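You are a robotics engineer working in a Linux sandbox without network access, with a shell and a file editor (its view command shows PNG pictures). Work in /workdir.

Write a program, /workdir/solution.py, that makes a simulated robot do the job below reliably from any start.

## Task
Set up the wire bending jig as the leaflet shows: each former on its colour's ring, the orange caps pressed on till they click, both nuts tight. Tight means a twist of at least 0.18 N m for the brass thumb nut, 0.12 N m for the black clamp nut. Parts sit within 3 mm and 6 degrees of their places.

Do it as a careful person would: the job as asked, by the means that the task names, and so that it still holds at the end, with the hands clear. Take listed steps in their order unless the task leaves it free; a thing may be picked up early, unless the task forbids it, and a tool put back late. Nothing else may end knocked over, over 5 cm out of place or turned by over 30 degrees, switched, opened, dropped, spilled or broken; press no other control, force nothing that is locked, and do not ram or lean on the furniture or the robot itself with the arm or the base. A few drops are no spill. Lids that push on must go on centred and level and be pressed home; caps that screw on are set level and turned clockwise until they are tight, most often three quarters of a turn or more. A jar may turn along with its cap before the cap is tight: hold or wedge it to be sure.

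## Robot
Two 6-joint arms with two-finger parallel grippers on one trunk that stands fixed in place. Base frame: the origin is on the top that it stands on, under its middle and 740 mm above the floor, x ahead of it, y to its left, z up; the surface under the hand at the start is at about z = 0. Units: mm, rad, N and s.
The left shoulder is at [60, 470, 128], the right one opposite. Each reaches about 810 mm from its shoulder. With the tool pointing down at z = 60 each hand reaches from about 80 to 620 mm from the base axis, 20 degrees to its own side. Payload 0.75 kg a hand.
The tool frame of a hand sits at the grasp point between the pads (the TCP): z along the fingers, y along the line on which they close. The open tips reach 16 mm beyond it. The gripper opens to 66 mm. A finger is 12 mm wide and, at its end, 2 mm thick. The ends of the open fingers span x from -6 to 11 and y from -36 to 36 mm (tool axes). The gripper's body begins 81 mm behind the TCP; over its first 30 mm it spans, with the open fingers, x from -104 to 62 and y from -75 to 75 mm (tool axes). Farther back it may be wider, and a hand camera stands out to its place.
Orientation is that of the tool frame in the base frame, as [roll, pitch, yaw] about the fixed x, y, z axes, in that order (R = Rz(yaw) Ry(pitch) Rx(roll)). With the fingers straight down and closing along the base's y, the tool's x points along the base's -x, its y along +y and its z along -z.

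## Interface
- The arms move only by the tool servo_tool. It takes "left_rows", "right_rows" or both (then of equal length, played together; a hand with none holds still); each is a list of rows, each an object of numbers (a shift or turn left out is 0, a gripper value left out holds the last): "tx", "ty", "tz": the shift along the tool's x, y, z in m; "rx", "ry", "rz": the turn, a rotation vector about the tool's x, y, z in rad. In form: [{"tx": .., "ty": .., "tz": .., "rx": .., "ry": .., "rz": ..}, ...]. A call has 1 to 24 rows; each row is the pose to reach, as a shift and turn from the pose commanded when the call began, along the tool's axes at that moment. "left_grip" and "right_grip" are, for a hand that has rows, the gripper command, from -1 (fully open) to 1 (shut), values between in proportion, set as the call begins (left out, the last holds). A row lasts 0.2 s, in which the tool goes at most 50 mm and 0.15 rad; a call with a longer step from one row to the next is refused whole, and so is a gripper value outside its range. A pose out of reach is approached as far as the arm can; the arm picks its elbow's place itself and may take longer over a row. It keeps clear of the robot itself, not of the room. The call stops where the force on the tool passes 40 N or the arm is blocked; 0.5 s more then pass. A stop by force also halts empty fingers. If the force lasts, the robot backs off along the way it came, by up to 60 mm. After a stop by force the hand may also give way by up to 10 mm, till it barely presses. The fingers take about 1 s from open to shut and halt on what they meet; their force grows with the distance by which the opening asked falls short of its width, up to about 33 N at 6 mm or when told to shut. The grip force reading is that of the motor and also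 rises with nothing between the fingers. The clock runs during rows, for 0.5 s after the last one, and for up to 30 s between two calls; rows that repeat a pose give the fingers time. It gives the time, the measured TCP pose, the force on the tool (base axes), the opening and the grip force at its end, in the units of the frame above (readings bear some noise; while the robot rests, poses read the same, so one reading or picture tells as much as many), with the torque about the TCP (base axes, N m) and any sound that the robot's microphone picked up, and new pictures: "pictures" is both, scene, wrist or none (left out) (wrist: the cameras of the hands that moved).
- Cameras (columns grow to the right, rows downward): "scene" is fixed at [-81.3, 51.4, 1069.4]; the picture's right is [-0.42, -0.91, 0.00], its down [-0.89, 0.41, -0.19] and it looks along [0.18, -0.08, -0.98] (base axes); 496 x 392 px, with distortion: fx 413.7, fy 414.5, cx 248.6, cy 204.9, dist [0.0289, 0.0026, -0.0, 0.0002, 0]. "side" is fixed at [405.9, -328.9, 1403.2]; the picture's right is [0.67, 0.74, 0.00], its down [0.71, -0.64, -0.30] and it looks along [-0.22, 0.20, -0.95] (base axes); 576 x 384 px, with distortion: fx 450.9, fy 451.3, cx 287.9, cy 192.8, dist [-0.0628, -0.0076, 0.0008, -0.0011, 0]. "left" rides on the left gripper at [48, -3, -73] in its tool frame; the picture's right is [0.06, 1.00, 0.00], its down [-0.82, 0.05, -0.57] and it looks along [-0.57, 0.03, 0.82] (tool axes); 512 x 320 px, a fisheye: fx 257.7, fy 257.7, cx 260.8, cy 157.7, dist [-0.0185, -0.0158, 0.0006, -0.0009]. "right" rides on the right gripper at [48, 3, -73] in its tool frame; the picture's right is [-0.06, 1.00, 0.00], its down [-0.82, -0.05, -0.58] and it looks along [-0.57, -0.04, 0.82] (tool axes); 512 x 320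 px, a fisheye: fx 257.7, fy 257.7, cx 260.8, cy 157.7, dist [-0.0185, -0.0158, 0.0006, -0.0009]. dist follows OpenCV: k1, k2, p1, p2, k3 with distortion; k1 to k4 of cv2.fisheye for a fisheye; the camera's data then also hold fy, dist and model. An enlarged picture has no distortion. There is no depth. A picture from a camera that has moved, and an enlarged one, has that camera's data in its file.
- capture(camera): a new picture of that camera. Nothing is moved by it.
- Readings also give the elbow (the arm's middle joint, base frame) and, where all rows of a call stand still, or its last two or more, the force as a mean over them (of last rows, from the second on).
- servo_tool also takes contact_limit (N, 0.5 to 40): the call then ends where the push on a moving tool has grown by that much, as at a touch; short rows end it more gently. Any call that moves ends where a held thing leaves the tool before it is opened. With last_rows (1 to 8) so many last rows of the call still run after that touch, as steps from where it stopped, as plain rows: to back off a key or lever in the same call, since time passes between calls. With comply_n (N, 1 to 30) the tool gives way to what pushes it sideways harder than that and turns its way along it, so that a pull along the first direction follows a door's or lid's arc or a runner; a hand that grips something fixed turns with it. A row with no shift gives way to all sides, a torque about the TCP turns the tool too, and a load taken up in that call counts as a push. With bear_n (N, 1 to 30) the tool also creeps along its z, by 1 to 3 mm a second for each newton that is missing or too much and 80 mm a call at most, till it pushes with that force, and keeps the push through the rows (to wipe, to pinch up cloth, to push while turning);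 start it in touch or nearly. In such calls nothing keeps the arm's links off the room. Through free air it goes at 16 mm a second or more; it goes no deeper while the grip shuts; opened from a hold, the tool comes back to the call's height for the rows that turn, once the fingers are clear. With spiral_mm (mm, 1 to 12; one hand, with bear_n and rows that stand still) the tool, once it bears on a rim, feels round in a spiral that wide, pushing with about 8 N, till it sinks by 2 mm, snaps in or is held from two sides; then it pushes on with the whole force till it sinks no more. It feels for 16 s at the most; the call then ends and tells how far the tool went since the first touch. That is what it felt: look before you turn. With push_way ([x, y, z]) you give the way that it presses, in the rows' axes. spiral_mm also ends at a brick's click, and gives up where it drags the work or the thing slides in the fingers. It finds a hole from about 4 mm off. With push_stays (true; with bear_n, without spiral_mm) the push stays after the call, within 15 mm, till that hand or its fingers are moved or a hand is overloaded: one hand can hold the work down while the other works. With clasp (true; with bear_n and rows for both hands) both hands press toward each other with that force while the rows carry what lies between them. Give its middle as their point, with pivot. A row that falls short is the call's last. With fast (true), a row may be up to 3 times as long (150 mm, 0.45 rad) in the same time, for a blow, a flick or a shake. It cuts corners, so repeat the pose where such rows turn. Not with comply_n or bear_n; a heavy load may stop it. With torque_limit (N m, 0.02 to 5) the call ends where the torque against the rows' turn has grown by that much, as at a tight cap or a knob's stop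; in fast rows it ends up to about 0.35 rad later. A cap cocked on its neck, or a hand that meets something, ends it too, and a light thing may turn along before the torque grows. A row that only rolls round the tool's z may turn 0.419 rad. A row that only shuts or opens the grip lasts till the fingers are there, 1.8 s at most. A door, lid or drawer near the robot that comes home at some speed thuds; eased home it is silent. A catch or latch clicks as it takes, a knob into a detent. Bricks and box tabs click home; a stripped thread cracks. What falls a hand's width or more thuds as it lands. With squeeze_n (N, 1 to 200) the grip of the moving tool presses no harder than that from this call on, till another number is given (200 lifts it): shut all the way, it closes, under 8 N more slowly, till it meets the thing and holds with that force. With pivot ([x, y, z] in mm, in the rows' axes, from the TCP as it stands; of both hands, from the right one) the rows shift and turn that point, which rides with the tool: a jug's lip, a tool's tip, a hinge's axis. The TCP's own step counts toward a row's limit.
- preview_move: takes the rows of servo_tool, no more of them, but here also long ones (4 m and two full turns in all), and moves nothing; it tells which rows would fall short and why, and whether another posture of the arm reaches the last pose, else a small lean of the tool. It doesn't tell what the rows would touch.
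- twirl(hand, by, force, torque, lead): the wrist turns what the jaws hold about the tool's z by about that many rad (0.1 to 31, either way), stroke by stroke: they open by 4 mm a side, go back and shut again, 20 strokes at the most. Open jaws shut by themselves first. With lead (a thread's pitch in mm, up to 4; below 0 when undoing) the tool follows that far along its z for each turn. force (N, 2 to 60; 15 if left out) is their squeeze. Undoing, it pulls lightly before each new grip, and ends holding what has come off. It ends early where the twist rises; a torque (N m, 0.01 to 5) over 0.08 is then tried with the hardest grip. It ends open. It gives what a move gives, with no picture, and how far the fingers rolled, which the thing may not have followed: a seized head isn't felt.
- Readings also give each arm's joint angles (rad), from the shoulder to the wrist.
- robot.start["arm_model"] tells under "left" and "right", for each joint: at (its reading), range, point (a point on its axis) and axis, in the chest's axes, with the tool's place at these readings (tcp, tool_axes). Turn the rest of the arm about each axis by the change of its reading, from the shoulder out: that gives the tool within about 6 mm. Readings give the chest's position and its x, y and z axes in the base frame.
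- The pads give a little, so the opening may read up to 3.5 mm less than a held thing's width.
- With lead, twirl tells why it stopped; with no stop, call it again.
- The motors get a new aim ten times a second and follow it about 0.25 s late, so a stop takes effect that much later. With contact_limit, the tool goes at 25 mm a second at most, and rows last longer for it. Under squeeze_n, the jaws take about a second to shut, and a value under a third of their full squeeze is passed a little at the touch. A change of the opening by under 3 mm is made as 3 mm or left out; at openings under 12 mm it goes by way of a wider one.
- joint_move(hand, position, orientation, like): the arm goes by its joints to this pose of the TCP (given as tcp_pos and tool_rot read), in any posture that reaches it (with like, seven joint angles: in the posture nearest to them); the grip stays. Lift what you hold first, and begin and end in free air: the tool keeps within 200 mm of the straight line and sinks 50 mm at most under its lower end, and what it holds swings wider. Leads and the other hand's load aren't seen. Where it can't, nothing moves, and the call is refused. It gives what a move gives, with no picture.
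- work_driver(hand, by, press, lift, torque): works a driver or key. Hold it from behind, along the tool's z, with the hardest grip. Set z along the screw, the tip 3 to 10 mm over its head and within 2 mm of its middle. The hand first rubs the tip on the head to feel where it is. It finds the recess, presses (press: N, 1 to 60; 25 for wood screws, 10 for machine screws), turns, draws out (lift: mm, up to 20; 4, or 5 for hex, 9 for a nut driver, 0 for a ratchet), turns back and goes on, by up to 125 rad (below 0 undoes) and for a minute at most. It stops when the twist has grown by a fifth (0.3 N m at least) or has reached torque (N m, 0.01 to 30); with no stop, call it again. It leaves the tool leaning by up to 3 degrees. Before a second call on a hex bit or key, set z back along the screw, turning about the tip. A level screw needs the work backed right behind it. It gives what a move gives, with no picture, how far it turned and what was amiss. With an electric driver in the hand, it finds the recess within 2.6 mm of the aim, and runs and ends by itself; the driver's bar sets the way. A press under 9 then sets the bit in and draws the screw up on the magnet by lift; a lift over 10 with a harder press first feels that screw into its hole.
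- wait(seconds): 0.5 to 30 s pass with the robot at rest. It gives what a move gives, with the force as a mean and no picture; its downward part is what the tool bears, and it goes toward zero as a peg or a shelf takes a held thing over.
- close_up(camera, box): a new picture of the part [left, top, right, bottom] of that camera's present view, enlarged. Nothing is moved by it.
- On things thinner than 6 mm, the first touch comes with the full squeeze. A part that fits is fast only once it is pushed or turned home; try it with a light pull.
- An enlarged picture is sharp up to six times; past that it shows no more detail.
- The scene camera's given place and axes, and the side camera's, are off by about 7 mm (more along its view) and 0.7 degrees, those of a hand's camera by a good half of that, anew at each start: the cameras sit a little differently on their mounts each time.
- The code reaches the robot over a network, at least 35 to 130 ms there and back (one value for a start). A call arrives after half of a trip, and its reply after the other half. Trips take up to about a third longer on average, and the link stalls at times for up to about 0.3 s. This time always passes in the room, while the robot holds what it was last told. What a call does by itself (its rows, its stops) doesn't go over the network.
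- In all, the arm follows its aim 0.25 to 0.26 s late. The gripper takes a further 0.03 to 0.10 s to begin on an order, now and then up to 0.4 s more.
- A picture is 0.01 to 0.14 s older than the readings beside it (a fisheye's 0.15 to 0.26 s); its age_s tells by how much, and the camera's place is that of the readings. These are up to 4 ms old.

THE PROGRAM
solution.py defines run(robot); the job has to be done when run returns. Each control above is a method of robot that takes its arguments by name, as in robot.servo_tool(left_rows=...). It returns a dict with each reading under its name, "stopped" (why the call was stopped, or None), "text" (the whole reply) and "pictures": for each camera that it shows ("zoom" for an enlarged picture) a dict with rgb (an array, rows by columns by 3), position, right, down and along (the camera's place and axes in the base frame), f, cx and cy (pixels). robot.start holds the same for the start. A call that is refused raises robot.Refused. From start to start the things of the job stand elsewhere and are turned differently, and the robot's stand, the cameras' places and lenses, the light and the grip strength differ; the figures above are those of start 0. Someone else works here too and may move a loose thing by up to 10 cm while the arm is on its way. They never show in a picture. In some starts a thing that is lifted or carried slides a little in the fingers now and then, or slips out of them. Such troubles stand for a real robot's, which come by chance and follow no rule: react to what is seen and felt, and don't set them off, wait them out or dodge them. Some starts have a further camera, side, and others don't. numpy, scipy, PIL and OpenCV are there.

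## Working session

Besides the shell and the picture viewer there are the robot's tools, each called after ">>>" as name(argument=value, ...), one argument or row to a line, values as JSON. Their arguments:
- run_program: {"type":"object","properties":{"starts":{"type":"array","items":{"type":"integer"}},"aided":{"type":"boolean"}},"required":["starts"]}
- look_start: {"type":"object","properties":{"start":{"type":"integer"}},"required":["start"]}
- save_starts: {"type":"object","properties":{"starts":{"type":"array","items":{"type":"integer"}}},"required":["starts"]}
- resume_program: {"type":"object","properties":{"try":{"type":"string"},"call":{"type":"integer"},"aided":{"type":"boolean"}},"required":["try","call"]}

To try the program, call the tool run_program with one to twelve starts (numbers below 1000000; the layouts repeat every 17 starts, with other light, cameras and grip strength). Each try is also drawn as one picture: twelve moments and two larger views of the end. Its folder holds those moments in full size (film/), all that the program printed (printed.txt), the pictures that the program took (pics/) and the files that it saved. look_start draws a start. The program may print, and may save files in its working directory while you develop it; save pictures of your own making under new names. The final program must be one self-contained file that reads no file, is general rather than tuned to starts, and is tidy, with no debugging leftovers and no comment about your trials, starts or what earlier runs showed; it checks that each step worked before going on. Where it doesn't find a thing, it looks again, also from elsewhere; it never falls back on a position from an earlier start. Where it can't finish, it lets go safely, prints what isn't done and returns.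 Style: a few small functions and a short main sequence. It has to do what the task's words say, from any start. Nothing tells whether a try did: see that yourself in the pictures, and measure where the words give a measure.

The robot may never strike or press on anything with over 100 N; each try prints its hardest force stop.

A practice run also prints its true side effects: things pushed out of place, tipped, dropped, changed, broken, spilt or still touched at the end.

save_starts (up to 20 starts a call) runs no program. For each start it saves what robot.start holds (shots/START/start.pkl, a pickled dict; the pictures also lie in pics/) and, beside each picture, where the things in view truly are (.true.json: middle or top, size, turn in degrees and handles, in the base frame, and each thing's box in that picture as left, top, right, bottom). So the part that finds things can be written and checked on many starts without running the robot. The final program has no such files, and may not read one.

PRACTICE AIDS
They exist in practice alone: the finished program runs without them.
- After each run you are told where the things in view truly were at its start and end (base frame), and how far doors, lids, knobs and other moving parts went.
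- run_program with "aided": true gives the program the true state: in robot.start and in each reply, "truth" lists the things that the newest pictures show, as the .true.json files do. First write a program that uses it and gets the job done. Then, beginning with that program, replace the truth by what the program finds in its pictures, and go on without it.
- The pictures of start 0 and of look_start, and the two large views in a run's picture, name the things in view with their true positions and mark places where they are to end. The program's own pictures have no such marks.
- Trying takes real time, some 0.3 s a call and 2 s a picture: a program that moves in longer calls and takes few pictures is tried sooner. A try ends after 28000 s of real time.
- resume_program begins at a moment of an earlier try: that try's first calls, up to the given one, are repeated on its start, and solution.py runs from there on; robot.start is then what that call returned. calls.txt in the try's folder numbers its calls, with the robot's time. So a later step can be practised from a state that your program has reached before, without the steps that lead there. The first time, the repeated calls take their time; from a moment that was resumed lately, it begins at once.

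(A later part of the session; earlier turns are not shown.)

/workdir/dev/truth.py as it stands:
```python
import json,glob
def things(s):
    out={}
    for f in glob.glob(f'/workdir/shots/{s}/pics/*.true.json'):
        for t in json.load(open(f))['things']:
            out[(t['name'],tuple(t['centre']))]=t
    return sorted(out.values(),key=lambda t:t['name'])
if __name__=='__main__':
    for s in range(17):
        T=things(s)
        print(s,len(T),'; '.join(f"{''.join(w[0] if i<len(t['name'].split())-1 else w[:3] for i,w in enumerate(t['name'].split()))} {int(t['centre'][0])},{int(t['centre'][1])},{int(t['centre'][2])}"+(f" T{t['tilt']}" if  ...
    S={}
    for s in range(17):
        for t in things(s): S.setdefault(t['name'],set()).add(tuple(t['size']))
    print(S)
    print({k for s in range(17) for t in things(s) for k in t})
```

>>> run_program(
  starts=[4],
  aided=true,
)

```text
start 4: the program ran to its end; ended at 7 s after 11 calls; force stops 0; side effects: none; picture: runs/002_start4/film.png
truly, at the start (base frame, mm): wire jig plate middle [280.0, -5.0, 35.0], turned -90.0 degrees; gold wire spool middle [398.0, 422.0, 21.0], turned 74.0 degrees; brown brake disc middle [370.0, 297.0, 15.0], turned -90.0 degrees; steel roller middle [214.0, 411.0, 7.0], turned -97.0 degrees; steel roller middle [313.0, 381.0, 17.0], turned 91.0 degrees; steel roller middle [312.0, 245.0, 17.0], turned -90.0 degrees; red former middle [428.0, -284.0, 16.0], turned -5.0 degrees; yellow former middle [372.0, -323.0, 20.0], turned -90.0 degrees; green former middle [418.0, -392.0, 17.0], turned 127.0 degrees; blue former middle [308.0, -250.0, 20.0], turned -90.0 degrees; purple former middle [367.0, -431.0, 10.0], turned 114.0 degrees; slotted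 wire guide middle [372.0, -180.0, 7.0], turned 82.0 degrees; brass thumb nut middle [370.0, 237.0, 18.0], turned -90.0 degrees; orange axle cap middle [217.0, 371.0, 8.0], turned -113.0 degrees; orange axle cap middle [260.0, 305.0, 18.0], turned -90.0 degrees; orange axle cap middle [434.0, 304.0, 8.0], turned -67.0 degrees
truly, at the end (base frame, mm): wire jig plate middle [280.0, -5.0, 35.0], turned -90.0 degrees; gold wire spool middle [398.0, 422.0, 21.0], turned 74.0 degrees; brown brake disc middle [370.0, 297.0, 15.0], turned -90.0 degrees; steel roller middle [214.0, 411.0, 7.0], turned -97.0 degrees; steel roller middle [313.0, 381.0, 17.0], turned 91.0 degrees; steel roller middle [312.0, 245.0, 17.0], turned -90.0 degrees; red former middle [428.0, -284.0, 16.0], turned -5.0 degrees; yellow former middle [372.0, -323.0, 20.0], turned -90.0 degrees; green former middle [418.0, -392.0, 17.0], turned 127.0 degrees; blue former middle [308.0, -250.0, 20.0], turned -90.0 degrees; purple former middle [367.0, -431.0, 10.0], turned 114.0 degrees; slotted wire guide middle [372.0, -180.0, 7.0], turned 82.0 degrees; brass thumb nut middle [370.0, 237.0, 18.0], turned -90.0 degrees; orange axle cap middle [217.0, 371.0, 8.0], turned -113.0 degrees; orange axle cap middle [260.0, 305.0, 18.0], turned -90.0 degrees; orange axle cap middle [434.0, 304.0, 8.0], turned -67.0 degrees
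osition': array([280.8, -98.9, 201.3]), 'right': array([ 0.0572,  0.9983, -0.008 ]), 'down': array([ 0.8207, -0.0425,  0.5697]), 'along': array([ 0.5685, -0.0392, -0.8218]), 'f': 119.4, 'cx': 255.8, 'cy': 255.8, 'age_s': 0.216, 'rgb': (512, 512, 3)}
[{'name': 'wire jig plate', 'centre': [280.0, -5.0, 35.0], 'size': [346.0, 156.0, 69.0], 'yaw': -90.0, 'tilt': 0, 'foot_top_z': [0.0, 69.0]}, {'name': 'gold wire spool', 'centre': [398.0, 422.0, 21.0], 'size': [54.0, 51.0, 30.0], 'yaw': 74.0, 'tilt': 14, 'foot_top_z': [-2.0, 44.0]}, {'name': 'brown brake disc', 'centre': [370.0, 297.0, 15.0], 'size': [34.0, 32.0, 10.0], 'yaw': -90.0, 'tilt': 0, 'foot_top_z': [10.0, 20.0]}, {'name': 'steel roller', 'centre': [214.0, 411.0, 7.0], 'size': [26.0, 25.0, 14.0], 'yaw': -97.0, 'tilt': 0, 'foot_top_z': [0.0, 14.0]}, {'name': 'steel roller', 'centre': [313.0, 381.0, 17.0], 'size': [26.0, 25.0, 14.0], 'yaw': 91.0, 'tilt': 0, 'foot_top_z': [10.0, 24.0]}, {'name': 'steel roller', 'centre': [312.0, 245.0, 17.0], 'size': [26.0, 25.0, 14.0], 'yaw': -90.0, 'tilt': 0, 'foot_top_z': [10.0, 24.0]}, {'name': 'red former', 'centre': [428.0, -284.0, 16.0], 'size': [46.0, 44.0, 20.0], 'yaw': -5.0, 'tilt': 15, 'foot_top_z': [0.0, 32.0]}, {'name': 'yellow former', 'centre': [372.0, -323.0, 20.0], 'size': [38.0, 36.0, 20.0], 'yaw': -90.0, 'tilt': 0, 'foot_top_z': [10.0, 30.0]}, {'name': 'green former', 'centre': [418.0, -392.0, 17.0], 'size': [31.0, 29.0, 20.0], 'yaw': 127.0, 'tilt': 32, 'foot_top_z': [-3.0, 36.0]}, {'name': 'blue former', 'centre': [308.0, -250.0, 20.0], 'size': [25.0, 24.0, 20.0], 'yaw': -90.0, 'tilt': 0, 'foot_top_z': [10.0, 30.0]}, {'name': 'purple former', 'centre': [367.0, -431.0, 10.0], 'size': [19.0, 18.0, 20.0], 'yaw': 114.0, 'tilt': 0, 'foot_top_z': [0.0, 20.0]}, {'name': 'slotted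 wire guide', 'centre': [372.0, -180.0, 7.0], 'size': [14.0, 26.0, 32.0], 'yaw': 82.0, 'tilt': 90, 'foot_top_z': [0.0, 14.0]}, {'name': 'brass thumb nut', 'centre': [370.0, 237.0, 18.0], 'size': [30.0, 30.0, 15.0], 'yaw': -90.0, 'tilt': 0, 'foot_top_z': [10.0, 25.0]}, {'name': 'orange axle cap', 'centre': [217.0, 371.0, 8.0], 'size': [18.0, 18.0, 15.0], 'yaw': -113.0, 'tilt': 0, 'foot_top_z': [0.0, 15.0]}, {'name': 'orange axle cap', 'centre': [260.0, 305.0, 18.0], 'size': [18.0, 18.0, 15.0], 'yaw': -90.0, 'tilt': 0, 'foot_top_z': [10.0, 25.0]}, {'name': 'orange axle cap', 'centre': [434.0, 304.0, 8.0], 'size': [18.0, 18.0, 15.0], 'yaw': -67.0, 'tilt': 180, 'foot_top_z': [0.0, 15.0]}]
```

```bash
cd /workdir/runs/002_start4; ls . pics film; cat calls.txt | cut -c1-200; cut -c1-330 printed.txt | head -75; python3 -c "
import cv2,numpy as np
I=[cv2.resize(cv2.imread(f'leaf{n}_zoom.png'),(600,600)) for n in 'abecdf']
cv2.imwrite('/workdir/dev/v.png',np.vstack([np.hstack(I[:3]),np.hstack(I[3:])]))"
```

```text
.:
calls.txt
film
film.png
leafa_zoom.png
leafb_zoom.png
leafc_zoom.png
leafd_zoom.png
leafe_zoom.png
leaff_zoom.png
pics
printed.txt
r1_right.png
r1_zoom.png
r2_zoom.png
solution.py

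film:
00_0s.png
01_0s.png
02_0s.png
03_7s.png
04_7s.png
05_7s.png
06_7s.png
07_7s.png
08_7s.png
09_7s.png
10_7s.png
11_7s.png

pics:
000_left.json
000_left.png
000_right.json
000_right.png
000_scene.json
000_scene.png
000_side.json
000_side.png
003_zoom.json
003_zoom.png
004_zoom.json
004_zoom.png
005_zoom.json
005_zoom.png
006_zoom.json
006_zoom.png
007_zoom.json
007_zoom.png
008_zoom.json
008_zoom.png
009_right.json
009_right.png
011_zoom.json
011_zoom.png
012_zoom.json
012_zoom.png
1 1.6 s servo_tool
2 4.1 s servo_tool
3 4.2 s close_up
4 4.2 s close_up
5 4.3 s close_up
6 4.3 s close_up
7 4.4 s close_up
8 4.5 s close_up
9 7.2 s servo_tool
10 7.3 s close_up
11 7.3 s close_up
['Refused', 'start']
[300, 400, 220] t: 1.6
left_tcp_pos: [302.5, 396.5, 221.2]
left_tool_rot: [-3.135, 0.005, 3.141]
left_ft_force: [4.8, -2.6, 4.2]
left_moment: [-0.04, 0.11, 0.1]
left_finger_gap: 66.0
left_gripper_force: 0.1
left_joint angles: [0.29, -0.353, 0.0, 1.953, 0.005, 1.534, 0.29]
left_elbow: [14.0, 484.0, 429.9]
right_tcp_pos: [334.8, -107.0, 252.5]
right_tool_rot: [-3.124, -0.016, -3.133]
right_ft_force: [-0.1, -0.2, -0.2]
right_moment: [0.09, 0.06, 0.0]
right_finger_gap: 66.0
right_gripper_force: 0.0
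right_joint angles: [0.922, 0.386, 0.0, 0.955, 0.003, 1.826, 0.913]
right_elbow: [161.9, -335.9, 384.1]
left joints allow a turn about the tool's z of: [3.316, -2.618]
chest position: [-0.1, -0.1, 127.9]
chest axes: [[1.0, 0.0, 0.0], [0.0, 1.0, 0.0], [0.0, 0.0, 1.0]]
[300, -400, 220] t: 4.1
left_tcp_pos: [301.7, 397.5, 220.4]
left_tool_rot: [-3.137, 0.004, 3.14]
left_ft_force: [5.8, -3.5, 2.7]
left_moment: [-0.03, 0.08, 0.07]
left_finger_gap: 66.0
left_gripper_force: 0.1
left_joint angles: [0.288, -0.356, 0.0, 1.96, 0.005, 1.532, 0.284]
left_elbow: [12.9, 484.1, 430.1]
right_tcp_pos: [300.6, -399.3, 218.9]
right_tool_rot: [3.128, 0.002, 3.138]
right_ft_force: [6.5, 2.7, 3.4]
right_moment: [0.0, 0.09, -0.08]
right_finger_gap: 66.0
right_gripper_force: 0.0
right_joint angles: [0.276, -0.36, 0.0, 1.967, 0.014, 1.529, 0.276]
right_elbow: [12.0, -484.2, 430.1]
right joints allow a turn about the tool's z of: [2.793, -3.316]
chest position: [-0.1, -0.1, 127.9]
chest axes: [[1.0, 0.0, 0.0], [0.0, 1.0, 0.0], [0.0, 0.0, 1.0]]
leafa zoom {'position': array([-164.5,   62.3, 1053.9]), 'right': array([ 0.0021, -1.    ,  0.    ]), 'down': array([-0.9213, -0.002 , -0.3889]), 'along': array([ 3.889e-01,  8.000e-04, -9.213e-01]), 'f': 2236.8, 'cx': 394.8, 'cy': 967.3, 'age_s': 0.025, 'rgb': (388, 496, 3)}
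leafb zoom {'position': array([-164.5,   62.3, 1053.9]), 'right': array([ 0.0021, -1.    ,  0.    ]), 'down': array([-0.9213, -0.002 , -0.3889]), 'along': array([ 3.889e-01,  8.000e-04, -9.213e-01]), 'f': 2238.6, 'cx': -53.7, 'cy': 968.1, 'age_s': 0.028, 'rgb': (388, 496, 3)}
leafc zoom {'position': array([-164.5,   62.3, 1053.9]), 'right': array([ 0.0021, -1.    ,  0.    ]), 'down': array([-0.9213, -0.002 , -0.3889]), 'along': array([ 3.889e-01,  8.000e-04, -9.213e-01]), 'f': 2231.5, 'cx': 394.6, 'cy': 687.7, 'age_s': 0.045, 'rgb': (388, 496, 3)}
leafd zoom {'position': array([-164.5,   62.3, 1053.9]), 'right': array([ 0.0021, -1.    ,  0.    ]), 'down': array([-0.9213, -0.002 , -0.3889]), 'along': array([ 3.889e-01,  8.000e-04, -9.213e-01]), 'f': 2235.0, 'cx': -54.0, 'cy': 688.3, 'age_s': 0.038, 'rgb': (388, 496, 3)}
leafe zoom {'position': array([-164.5,   62.3, 1053.9]), 'right': array([ 0.0021, -1.    ,  0.    ]), 'down': array([-0.9213, -0.002 , -0.3889]), 'along': array([ 3.889e-01,  8.000e-04, -9.213e-01]), 'f': 2445.2, 'cx': 292.6, 'cy': 206.2, 'age_s': 0.032, 'rgb': (388, 496, 3)}
leaff zoom {'position': array([-164.5,   62.3, 1053.9]), 'right': array([ 0.0021, -1.    ,  0.    ]), 'down': array([-0.9213, -0.002 , -0.3889]), 'along': array([ 3.889e-01,  8.000e-04, -9.213e-01]), 'f': 2445.2, 'cx': -95.6, 'cy': 206.2, 'age_s': 0.025, 'rgb': (388, 496, 3)}
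5.18 times; it has an f, cx and cy of its own dict_keys(['stopped', 'text', '5.18 times; it has an f, cx and cy of its own', 'truth', 'pictures'])
[330, -100, 130] t: 7.2
left_tcp_pos: [301.5, 397.7, 220.1]
left_tool_rot: [-3.137, 0.004, 3.14]
left_ft_force: [4.2, -3.6, 2.7]
left_moment: [-0.01, 0.1, 0.1]
left_finger_gap: 66.0
left_gripper_force: 0.1
left_joint angles: [0.288, -0.356, 0.0, 1.96, 0.005, 1.532, 0.284]
left_elbow: [12.9, 484.1, 430.1]
right_tcp_pos: [328.9, -102.6, 127.8]
right_tool_rot: [-3.134, -0.005, -3.138]
right_ft_force: [-4.9, -9.2, -2.3]
right_moment: [0.07, -0.02, 0.11]
right_finger_gap: 66.0
right_gripper_force: 0.0
right_joint angles: [0.939, 0.367, 0.0, 1.405, 0.0, 1.381, 0.935]
right_elbow: [156.0, -339.1, 386.9]
right joints allow a turn about the tool's z of: [2.094, -4.014]
chest position: [-0.1, -0.1, 127.9]
chest axes: [[1.0, 0.0, 0.0], [0.0, 1.0, 0.0], [0.0, 0.0, 1.0]]
r1 right {'position': array([280.5, -99.4, 201.3]), 'right': array([ 0.0568,  0.9984, -0.0082]), 'down': array([ 0.8208, -0.0421,  0.5696]), 'along': array([ 0.5684, -0.0391, -0.8218]), 'f': 257.7, 'cx': 260.8, 'cy': 157.7, 'fy': 257.7, 'dist': array([-0.0185, -0.0158,  0.0006, -0.0009]), 'model': 'fisheye', 'age_s': 0.206, 'rgb
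r1 zoom {'position': array([280.7, -99. , 201.3]), 'right': array([ 0.0571,  0.9983, -0.0081]), 'down': array([ 0.8207, -0.0424,  0.5697]), 'along': array([ 0.5684, -0.0392, -0.8218]), 'f': 391.7, 'cx': 268.0, 'cy': 413.1, 'age_s': 0.2, 'rgb': (512, 512, 3)}
r2 zoom {'position': array([280.8, -98.9, 201.3]), 'right': array([ 0.0572,  0.9983, -0.008 ]), 'down': array([ 0.8207, -0.0425,  0.5697]), 'along': array([ 0.5685, -0.0392, -0.8218]), 'f': 119.4, 'cx': 255.8, 'cy': 255.8, 'age_s': 0.216, 'rgb': (512, 512, 3)}
[{'name': 'wire jig plate', 'centre': [280.0, -5.0, 35.0], 'size': [346.0, 156.0, 69.0], 'yaw': -90.0, 'tilt': 0, 'foot_top_z': [0.0, 69.0]}, {'name': 'gold wire spool', 'centre': [398.0, 422.0, 21.0], 'size': [54.0, 51.0, 30.0], 'yaw': 74.0, 'tilt': 14, 'foot_top_z': [-2.0, 44.0]}, {'name': 'brown brake disc', 'centre': [370.0,
```

View /workdir/dev/v.png

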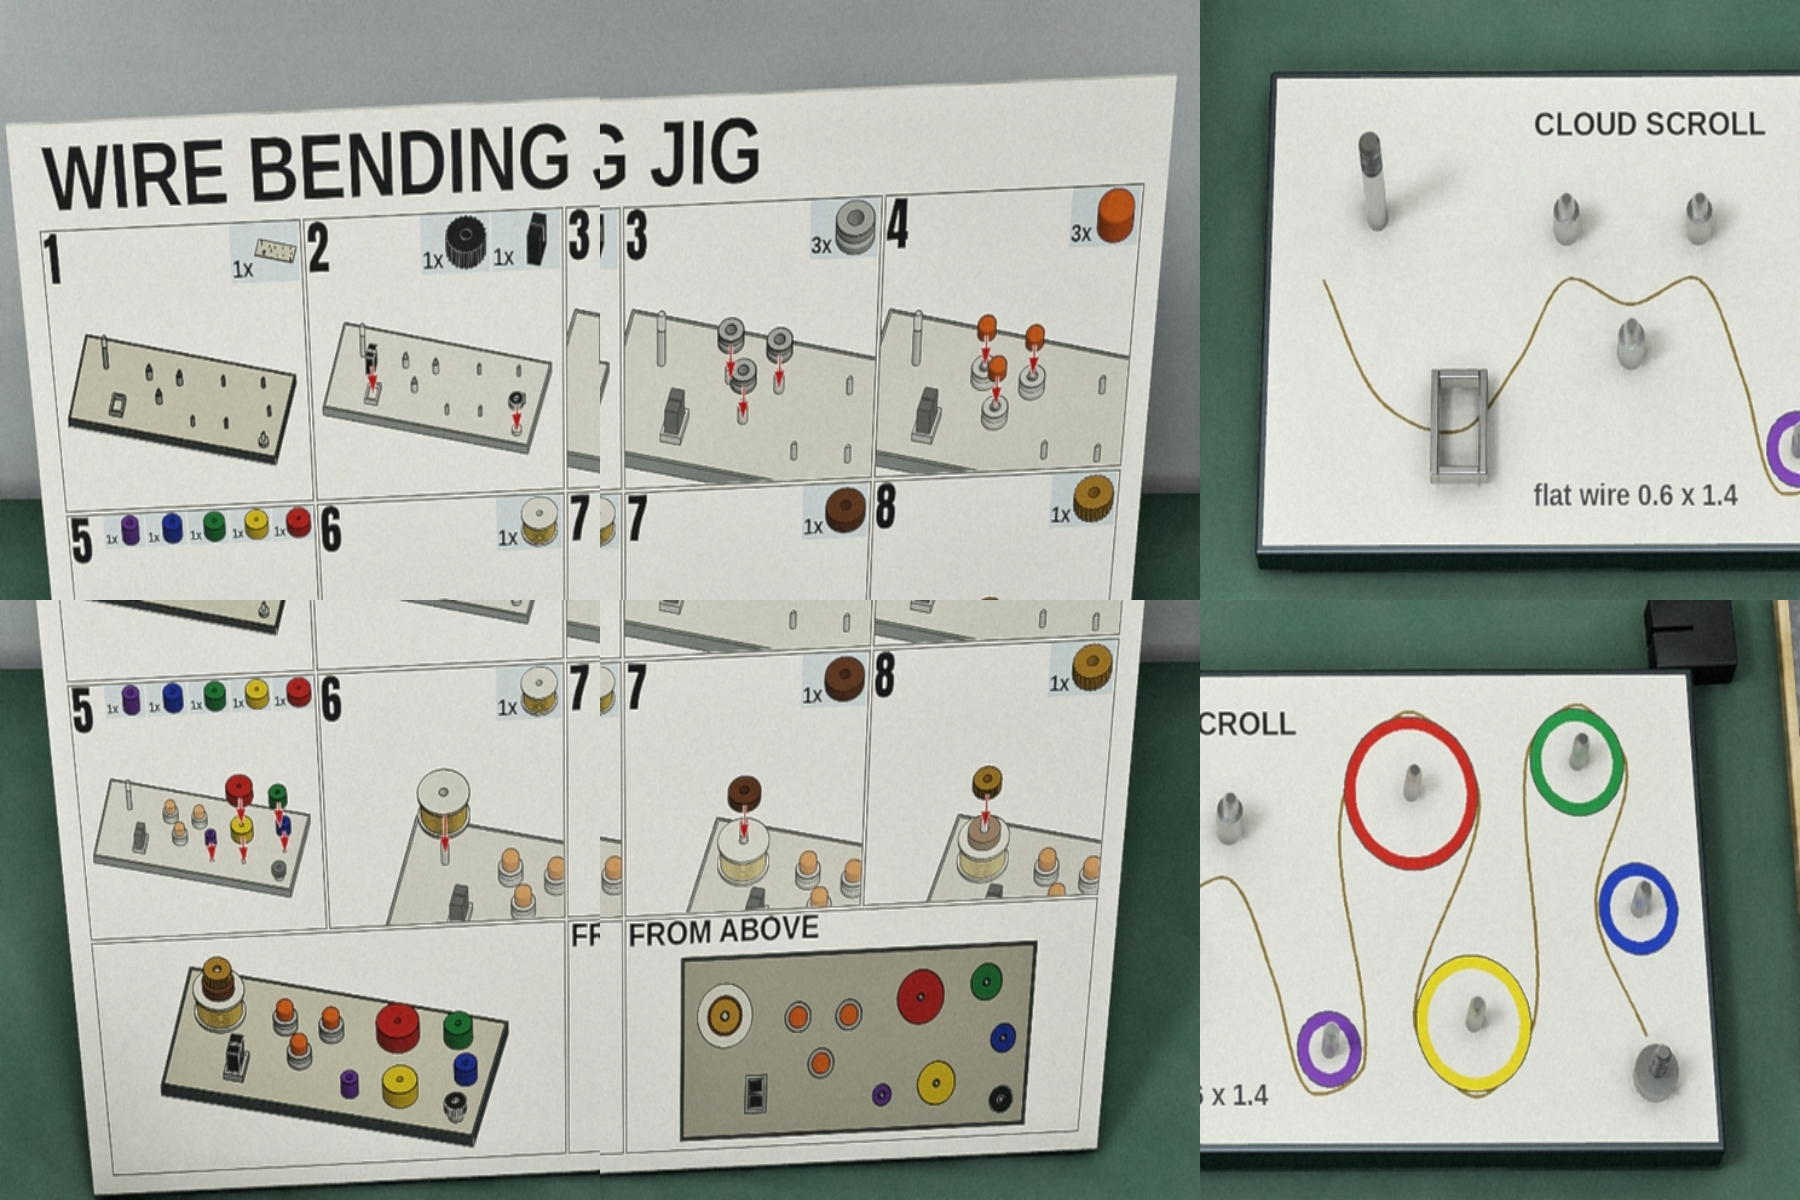

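```bash
cd /workdir/runs/002_start4; python3 -c "
import cv2,numpy as np
a=cv2.resize(cv2.imread('r1_right.png'),(819,512));b=cv2.imread('r1_zoom.png');c=cv2.imread('r2_zoom.png')
cv2.imwrite('/workdir/dev/v.png',np.hstack([a,b,c]))"; cat pics/011_zoom.json
```

```text
{"position": [280.7, -99.0, 201.3], "right": [0.0571, 0.9983, -0.0081], "down": [0.8207, -0.0424, 0.5697], "along": [0.5684, -0.0392, -0.8218], "f": 391.7, "cx": 268.0, "cy": 413.1, "age_s": 0.2}
```

View /workdir/dev/v.png

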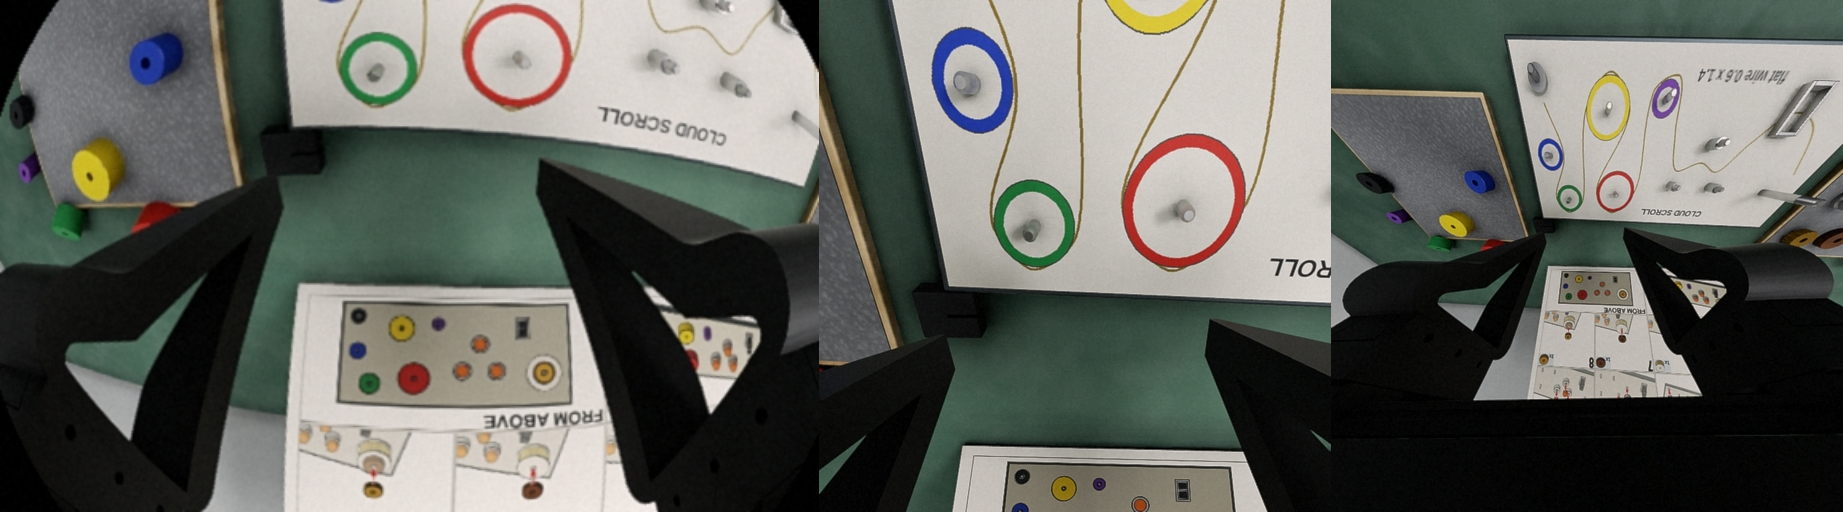

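View /workdir/runs/002_start4/film.png

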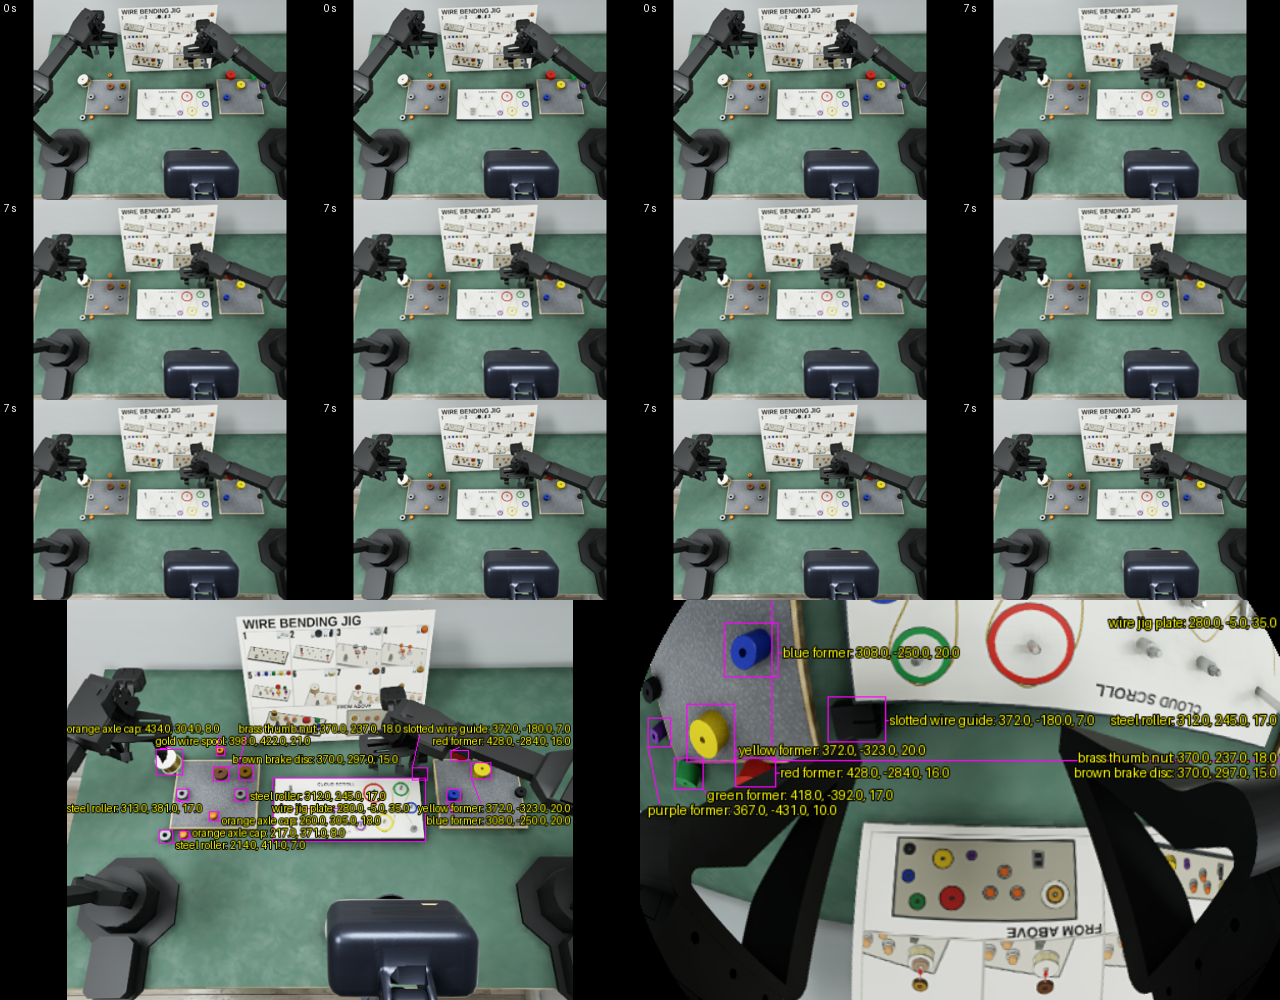

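>>> save_starts(
  starts=[17,21,34,38,1000,5003,77777,123456,999999],
)

```text
shots/17: start.pkl, pics/000_scene.true.json, pics/000_right.true.json, pics/000_left.true.json, pics/000_side.true.json
shots/21: start.pkl, pics/000_scene.true.json, pics/000_right.true.json, pics/000_left.true.json, pics/000_side.true.json
shots/34: start.pkl, pics/000_scene.true.json, pics/000_right.true.json, pics/000_left.true.json, pics/000_side.true.json
shots/38: start.pkl, pics/000_scene.true.json, pics/000_right.true.json, pics/000_left.true.json, pics/000_side.true.json
shots/1000: start.pkl, pics/000_scene.true.json, pics/000_right.true.json, pics/000_left.true.json, pics/000_side.true.json
shots/5003: start.pkl, pics/000_scene.true.json, pics/000_right.true.json, pics/000_left.true.json, pics/000_side.true.json
shots/77777: start.pkl, pics/000_scene.true.json, pics/000_right.true.json, pics/000_left.true.json, pics/000_side.true.json
shots/123456: start.pkl, pics/000_scene.true.json, pics/000_right.true.json, pics/000_left.true.json, pics/000_side.true.json
shots/999999: start.pkl, pics/000_scene.true.json, pics/000_right.true.json, pics/000_left.true.json, pics/000_side.true.json
```

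```bash
cd /workdir; df -h . | tail -1
cat > dev/explib.py <<'E'
import numpy as np, pickle, cv2, time
from scipy.spatial.transform import Rotation as Rot
def pose(r,h): return np.array(r[h+'_tcp_pos'],float), Rot.from_euler('xyz',r[h+'_tool_rot']).as_matrix()
def down(yaw=0,pitch=0,roll=0): return Rot.from_euler('z',yaw,degrees=True).as_matrix()@np.diag([-1.,1,-1])@Rot.from_euler('yx',[pitch,roll],degrees=True).as_matrix()
class Log:
    def __init__(s,robot):
        s.robot=robot; s.log=[]; s.last=robot.start; s.start=robot.start; s.tag=''; s.Refused=robot.Refused
        s.log.append(('start',{},robot.start,''))
    def __getattr__(s,n):
        def f(**k):
            r=getattr(s.robot,n)(**k); s.log.append((n,k,r,s.tag))
            if 'left_tcp_pos' in r: s.last=r
            return r
        return f
    def dump(s): pickle.dump(s.log,open('log.pkl','wb'))
def row(v): return dict(zip(['tx','ty','tz','rx','ry','rz'],map(float,v)))
def move(robot,h,p,R,hold=3,**k):
    p0,R0=pose(robot.last,h)
    d=R0.T@(np.array(p)-p0)/1000; w=Rot.from_matrix(R0.T@R).as_rotvec()
    n=int(max(2,np.linalg.norm(d)/0.03+1,np.linalg.norm(w)/0.14+1))
    rows=[row(np.r_[d,w]*(i+1)/n) for i in range(n)]
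    rows=(rows+rows[-1:]*hold)[:24]
    r=robot.servo_tool(**{h+'_rows':rows},**k)
    if r['stopped']: print('STOP',p,r['stopped'])
    return r
def fish(c,P):
    v=np.array([c['right'],c['down'],c['along']])@(np.array(P,float)-c['position'])
    r=np.hypot(v[0],v[1]); t=np.arctan2(r,v[2]); k=c['dist']
    td=t*(1+k[0]*t**2+k[1]*t**4+k[2]*t**6+k[3]*t**8)
    return np.array([c['cx'],c['cy']])+c['f']*td*v[:2]/r
def box(u,s):
    x=float(np.clip(u[0],s/2,512-s/2)); y=float(np.clip(u[1],s/2,320-s/2))
    return [int(x-s/2),int(y-s/2),int(x+s/2),int(y+s/2)]
E
cat dev/explib.py > solution.py; cat >> solution.py <<'E'
def run(robot):
    robot=Log(robot); t0=time.time()
    try: go(robot)
    finally: robot.dump(); print('real',time.time()-t0)
def go(robot):
    C=np.array([t['centre'] for t in robot.start['truth'] if 'plate' in t['name']][0]); C[2]=0
    move(robot,'left',[300,400,220],down()); move(robot,'right',[300,-400,220],down())
    rng=np.random.default_rng(0)
    for h,s in (('right',-1),('left',1)):
        P=[(0,80,150,0,0,0),(0,80,100,0,0,0),(-40,80,100,0,0,0),(0,80,100,0,0,0),(0,130,100,0,0,0),(0,80,100,0,0,0),(0,20,100,0,0,0),(0,80,100,0,0,0),(0,80,200,0,0,0),
           (0,80,130,40,0,0),(0,80,130,-40,0,0),(-20,80,130,-90,0,0),(-20,80,130,-135,0,0),(-20,80,130,-180,0,0),(-20,80,130,-90,0,0),(0,200,150,-90,0,0),(0,300,180,-90,0,0),(-60,380,180,-90,0,0),(100,350,180,-100,0,0),(0,200,150,-70,0,0),
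           (0,80,130,0,25,0),(-30,80,130,0,-20,0),(0,80,130,0,0,20),(0,80,130,0,0,-20),(0,80,130,0,0,0)]
        for x,y,z,yaw,pi,ro in P:
            robot.tag='cal'
            move(robot,h,C+[x,s*y,z],down(s*yaw,pi,ro),hold=5)
            robot.servo_tool(**{h+'_rows':[row([0]*6)]*3},pictures='wrist')
        robot.tag='fing'
        for g in (-1,-0.3,0.4,1):
            robot.servo_tool(**{h+'_rows':[row([0]*6)]*6,h+'_grip':g},pictures='wrist')
            robot.close_up(camera=h,box=[156,20,356,220])
        robot.servo_tool(**{h+'_rows':[row([0]*6)]*6,h+'_grip':-1})
        robot.tag='step'
        for ax in range(3):
            for d in [1]*6+[-1]*8+[1]*2:
                v=np.zeros(6); v[ax]=d/1000
                robot.servo_tool(**{h+'_rows':[row(v)]*2})
        for i in range(4): robot.wait(seconds=2)
        robot.tag=''
        move(robot,h,[300,s*400,220],down())
E
python3 - <<'E'
import sys; sys.path.insert(0,'dev')
from truth import things
import pickle,cv2,numpy as np
ims=[]
for s in [0,17,34,4,21,38]:
    print(s,[(t['centre'],t['tilt']) for t in things(s)][:5])
for s in [17, 21, 34, 38, 1000, 5003, 77777, 123456, 999999,13,15,16]:
    d=pickle.load(open(f'shots/{s}/start.pkl','rb'))
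    p=d['pictures']['left']
    print(s,list(d['pictures']),p['f'],p['cx'],p['cy'],p['dist'],d['arm_model']['left']['point'][1],d['chest position'])
    ims.append(cv2.resize(d['pictures']['scene']['rgb'][:,:,::-1],(400,316)))
cv2.imwrite('dev/v.png',np.vstack([np.hstack(ims[i:i+4]) for i in (0,4,8)]))
E
```

```text
/dev/vda        252G  1.5G   80G   2% /
0 [([217.0, -427.0, 15.0], 33), ([376.0, 249.0, 8.0], 0), ([296.0, 397.0, 15.0], 0), ([370.0, 379.0, 22.0], 18), ([341.0, -288.0, 20.0], 0)]
17 [([217.0, -427.0, 15.0], 33), ([376.0, 249.0, 8.0], 0), ([296.0, 397.0, 15.0], 0), ([370.0, 380.0, 22.0], 18), ([341.0, -288.0, 20.0], 0)]
34 [([217.0, -427.0, 15.0], 33), ([376.0, 249.0, 8.0], 0), ([296.0, 397.0, 15.0], 0), ([370.0, 379.0, 22.0], 18), ([341.0, -288.0, 20.0], 0)]
4 [([308.0, -250.0, 20.0], 0), ([370.0, 237.0, 18.0], 0), ([370.0, 297.0, 15.0], 0), ([398.0, 422.0, 21.0], 14), ([418.0, -392.0, 17.0], 32)]
21 [([308.0, -250.0, 20.0], 0), ([370.0, 237.0, 18.0], 0), ([370.0, 297.0, 15.0], 0), ([398.0, 423.0, 21.0], 14), ([418.0, -392.0, 17.0], 32)]
38 [([308.0, -250.0, 20.0], 0), ([370.0, 237.0, 18.0], 0), ([370.0, 297.0, 15.0], 0), ([398.0, 423.0, 21.0], 14), ([418.0, -392.0, 17.0], 32)]
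17 ['scene', 'right', 'left', 'side'] 257.7 260.8 157.7 [-0.0185 -0.0158  0.0006 -0.0009] [60.0, 470.0, 0.0] [0.2, 0.2, 128.1]
21 ['scene', 'right', 'left', 'side'] 257.7 260.8 157.7 [-0.0185 -0.0158  0.0006 -0.0009] [60.0, 470.0, 0.0] [-0.0, -0.1, 128.1]
34 ['scene', 'right', 'left', 'side'] 257.7 260.8 157.7 [-0.0185 -0.0158  0.0006 -0.0009] [60.0, 470.0, 0.0] [-0.2, -0.2, 128.0]
38 ['scene', 'right', 'left', 'side'] 257.7 260.8 157.7 [-0.0185 -0.0158  0.0006 -0.0009] [60.0, 470.0, 0.0] [-0.0, 0.1, 127.9]
1000 ['scene', 'right', 'left', 'side'] 257.7 260.8 157.7 [-0.0185 -0.0158  0.0006 -0.0009] [60.0, 470.0, 0.0] [0.1, 0.1, 127.9]
5003 ['scene', 'right', 'left', 'side'] 257.7 260.8 157.7 [-0.0185 -0.0158  0.0006 -0.0009] [60.0, 470.0, 0.0] [-0.1, 0.1, 127.9]
77777 ['scene', 'right', 'left', 'side'] 257.7 260.8 157.7 [-0.0185 -0.0158  0.0006 -0.0009] [60.0, 470.0, 0.0] [-0.1, -0.2, 128.0]
123456 ['scene', 'right', 'left', 'side'] 257.7 260.8 157.7 [-0.0185 -0.0158  0.0006 -0.0009] [60.0, 470.0, 0.0] [-0.0, 0.1, 127.9]
999999 ['scene', 'right', 'left', 'side'] 257.7 260.8 157.7 [-0.0185 -0.0158  0.0006 -0.0009] [60.0, 470.0, 0.0] [-0.0, 0.2, 128.1]
13 ['scene', 'right', 'left', 'side'] 257.7 260.8 157.7 [-0.0185 -0.0158  0.0006 -0.0009] [60.0, 470.0, 0.0] [-0.1, 0.0, 127.8]
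15 ['scene', 'right', 'left', 'side'] 257.7 260.8 157.7 [-0.0185 -0.0158  0.0006 -0.0009] [60.0, 470.0, 0.0] [0.2, -0.0, 128.0]
16 ['scene', 'right', 'left', 'side'] 257.7 260.8 157.7 [-0.0185 -0.0158  0.0006 -0.0009] [60.0, 470.0, 0.0] [0.1, 0.2, 127.9]
```

View /workdir/dev/v.png

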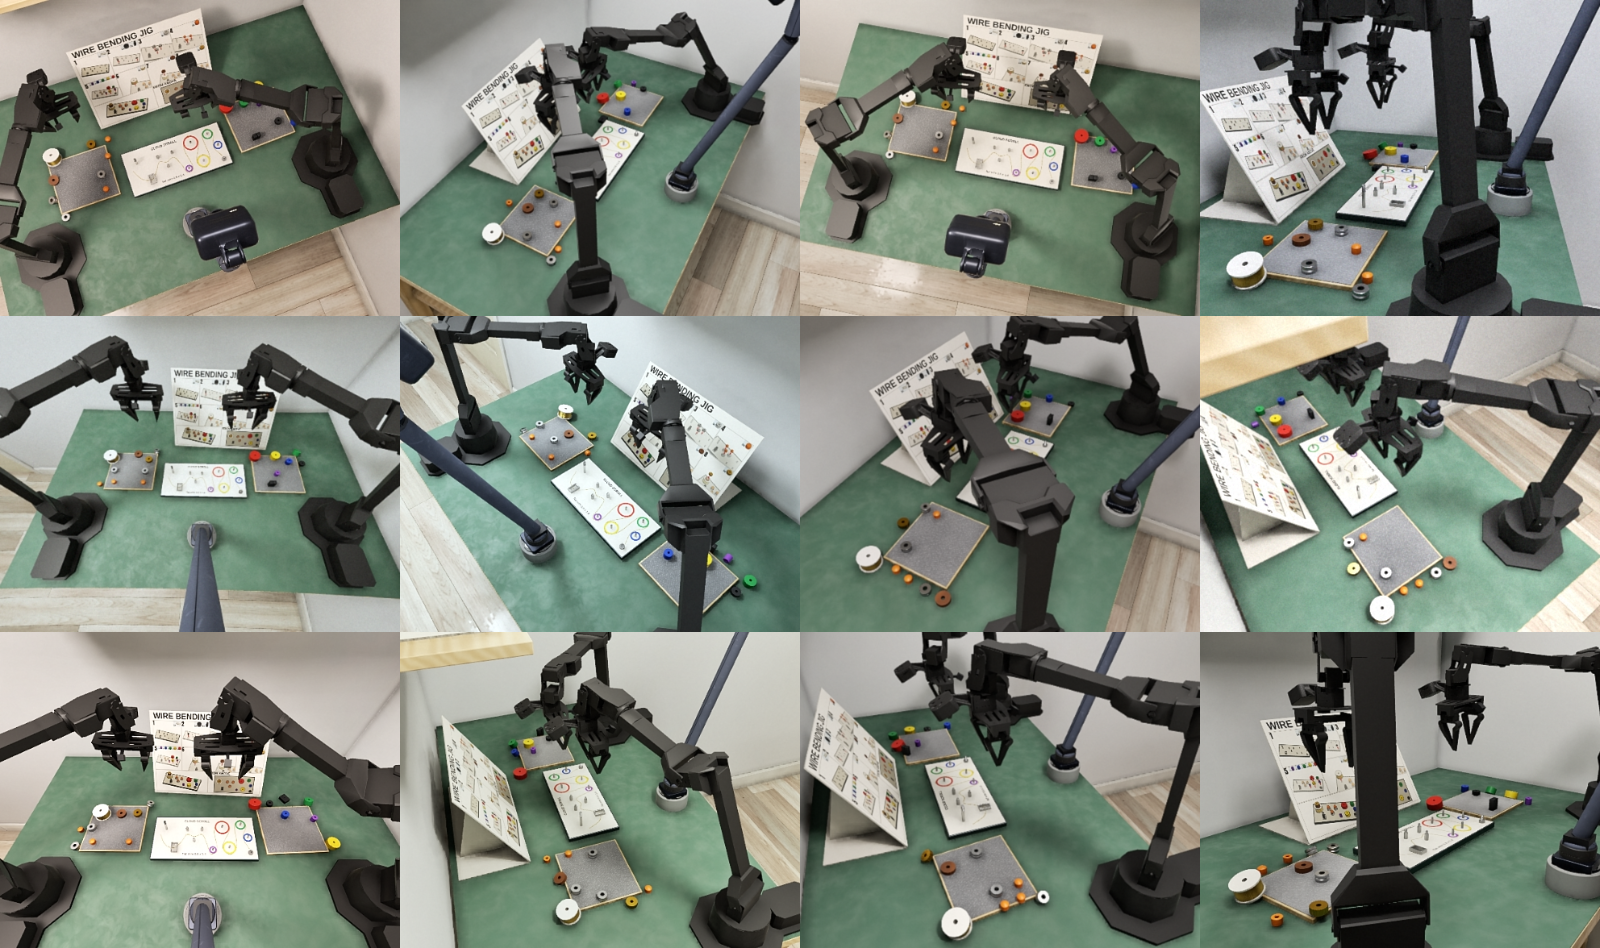

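>>> run_program(
  starts=[4,0,7],
  aided=true,
)

```text
start 4: the program ran to its end; ended at 333 s after 226 calls; force stops 0; side effects: none; picture: runs/004_start4/film.png
truly, at the start (base frame, mm): wire jig plate middle [280.0, -5.0, 35.0], turned -90.0 degrees; gold wire spool middle [398.0, 422.0, 21.0], turned 74.0 degrees; brown brake disc middle [370.0, 297.0, 15.0], turned -90.0 degrees; steel roller middle [214.0, 411.0, 7.0], turned -97.0 degrees; steel roller middle [313.0, 381.0, 17.0], turned 91.0 degrees; steel roller middle [312.0, 245.0, 17.0], turned -90.0 degrees; red former middle [428.0, -284.0, 16.0], turned -5.0 degrees; yellow former middle [372.0, -323.0, 20.0], turned -90.0 degrees; green former middle [418.0, -392.0, 17.0], turned 127.0 degrees; blue former middle [308.0, -250.0, 20.0], turned -90.0 degrees; purple former middle [367.0, -431.0, 10.0], turned 114.0 degrees; slotted wire guide middle [372.0, -180.0, 7.0], turned 82.0 degrees; brass thumb nut middle [370.0, 237.0, 18.0], turned -90.0 degrees; orange axle cap middle [217.0, 371.0, 8.0], turned -113.0 degrees; orange axle cap middle [260.0, 305.0, 18.0], turned -90.0 degrees; orange axle cap middle [434.0, 304.0, 8.0], turned -67.0 degrees
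truly, at the end (base frame, mm): wire jig plate middle [280.0, -5.0, 35.0], turned -90.0 degrees; gold wire spool middle [398.0, 422.0, 21.0], turned 74.0 degrees; brown brake disc middle [370.0, 297.0, 15.0], turned -90.0 degrees; steel roller middle [214.0, 411.0, 7.0], turned -97.0 degrees; steel roller middle [313.0, 381.0, 17.0], turned 91.0 degrees; steel roller middle [312.0, 245.0, 17.0], turned -90.0 degrees; red former middle [428.0, -284.0, 16.0], turned -5.0 degrees; yellow former middle [372.0, -323.0, 20.0], turned -90.0 degrees; green former middle [418.0, -392.0, 17.0], turned 127.0 degrees; blue former middle [308.0, -250.0, 20.0], turned -90.0 degrees; purple former middle [367.0, -431.0, 10.0], turned 114.0 degrees; slotted wire guide middle [372.0, -180.0, 7.0], turned 82.0 degrees; brass thumb nut middle [370.0, 237.0, 18.0], turned -90.0 degrees; orange axle cap middle [217.0, 371.0, 8.0], turned -113.0 degrees; orange axle cap middle [260.0, 305.0, 18.0], turned -90.0 degrees; orange axle cap middle [434.0, 304.0, 8.0], turned -67.0 degrees
real 222.1157774925232

start 0: the program ran to its end; ended at 333 s after 226 calls; force stops 0; side effects: none; picture: runs/004_start0/film.png
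truly, at the start (base frame, mm): wire jig plate middle [230.0, -5.0, 35.0], turned -90.0 degrees; gold wire spool middle [370.0, 379.0, 22.0], turned -62.0 degrees; brown brake disc middle [296.0, 397.0, 15.0], turned -146.0 degrees; steel roller middle [234.0, 417.0, 12.0], turned 124.0 degrees; steel roller middle [167.0, 393.0, 7.0], turned 76.0 degrees; steel roller middle [262.0, 245.0, 17.0], turned -90.0 degrees; red former middle [347.0, -226.0, 20.0], turned 59.0 degrees; yellow former middle [381.0, -357.0, 10.0], turned 42.0 degrees; green former middle [341.0, -288.0, 20.0], turned -15.0 degrees; blue former middle [217.0, -427.0, 15.0], turned -29.0 degrees; purple former middle [320.0, -338.0, 20.0], turned -136.0 degrees; slotted wire guide middle [209.0, -282.0, 26.0], turned 2.0 degrees; brass thumb nut middle [376.0, 249.0, 8.0], turned 53.0 degrees; orange axle cap middle [376.0, 191.0, 8.0], turned 57.0 degrees; orange axle cap middle [316.0, 207.0, 18.0], turned -76.0 degrees; orange axle cap middle [210.0, 245.0, 18.0], turned -90.0 degrees
truly, at the end (base frame, mm): wire jig plate middle [230.0, -5.0, 35.0], turned -90.0 degrees; gold wire spool middle [370.0, 379.0, 22.0], turned -62.0 degrees; brown brake disc middle [296.0, 397.0, 15.0], turned -146.0 degrees; steel roller middle [234.0, 417.0, 12.0], turned 124.0 degrees; steel roller middle [167.0, 393.0, 7.0], turned 76.0 degrees; steel roller middle [262.0, 245.0, 17.0], turned -90.0 degrees; red former middle [347.0, -226.0, 20.0], turned 59.0 degrees; yellow former middle [381.0, -357.0, 10.0], turned 42.0 degrees; green former middle [341.0, -288.0, 20.0], turned -15.0 degrees; blue former middle [217.0, -427.0, 15.0], turned -29.0 degrees; purple former middle [320.0, -338.0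, 20.0], turned -136.0 degrees; slotted wire guide middle [209.0, -282.0, 26.0], turned 2.0 degrees; brass thumb nut middle [376.0, 249.0, 8.0], turned 53.0 degrees; orange axle cap middle [376.0, 191.0, 8.0], turned 57.0 degrees; orange axle cap middle [316.0, 207.0, 18.0], turned -76.0 degrees; orange axle cap middle [210.0, 245.0, 18.0], turned -90.0 degrees
real 226.23705220222473

start 7: the program ran to its end; ended at 343 s after 226 calls; force stops 0; side effects: none; picture: runs/004_start7/film.png
truly, at the start (base frame, mm): wire jig plate middle [230.0, -105.0, 35.0], turned -90.0 degrees; gold wire spool middle [318.0, 263.0, 25.0], turned -90.0 degrees; brown brake disc middle [378.0, 191.0, 5.0], turned 8.0 degrees; steel roller middle [252.0, 303.0, 17.0], turned -142.0 degrees; steel roller middle [375.0, 283.0, 7.0], turned 117.0 degrees; steel roller middle [262.0, 145.0, 17.0], turned -90.0 degrees; red former middle [366.0, -328.0, 18.0], turned 159.0 degrees; yellow former middle [377.0, -420.0, 15.0], turned 129.0 degrees; green former middle [371.0, -480.0, 16.0], turned 75.0 degrees; blue former middle [258.0, -350.0, 20.0], turned -90.0 degrees; purple former middle [317.0, -490.0, 20.0], turned -1.0 degrees; slotted wire guide middle [210.0, -380.0, 26.0], turned 0.0 degrees; brass thumb nut middle [367.0, 130.0, 14.0], turned -25.0 degrees; orange axle cap middle [209.0, 294.0, 18.0], turned -44.0 degrees; orange axle cap middle [166.0, 320.0, 8.0], turned 31.0 degrees; orange axle cap middle [210.0, 145.0, 18.0], turned -90.0 degrees
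truly, at the end (base frame, mm): wire jig plate middle [230.0, -105.0, 35.0], turned -90.0 degrees; gold wire spool middle [318.0, 263.0, 25.0], turned -90.0 degrees; brown brake disc middle [378.0, 191.0, 5.0], turned 8.0 degrees; steel roller middle [252.0, 303.0, 17.0], turned -142.0 degrees; steel roller middle [375.0, 283.0, 7.0], turned 117.0 degrees; steel roller middle [262.0, 145.0, 17.0], turned -90.0 degrees; red former middle [366.0, -328.0, 18.0], turned 159.0 degrees; yellow former middle [377.0, -420.0, 15.0], turned 129.0 degrees; green former middle [371.0, -480.0, 16.0], turned 75.0 degrees; blue former middle [258.0, -350.0, 20.0], turned -90.0 degrees; purple former middle [317.0, -490.0, 20.0], turned -1.0 degrees; slotted wire guide middle [210.0, -380.0, 26.0], turned 0.0 degrees; brass thumb nut middle [367.0, 130.0, 14.0], turned -25.0 degrees; orange axle cap middle [209.0, 294.0, 18.0], turned -44.0 degrees; orange axle cap middle [166.0, 320.0, 8.0], turned 31.0 degrees; orange axle cap middle [210.0, 145.0, 18.0], turned -90.0 degrees
real 231.06981134414673
```

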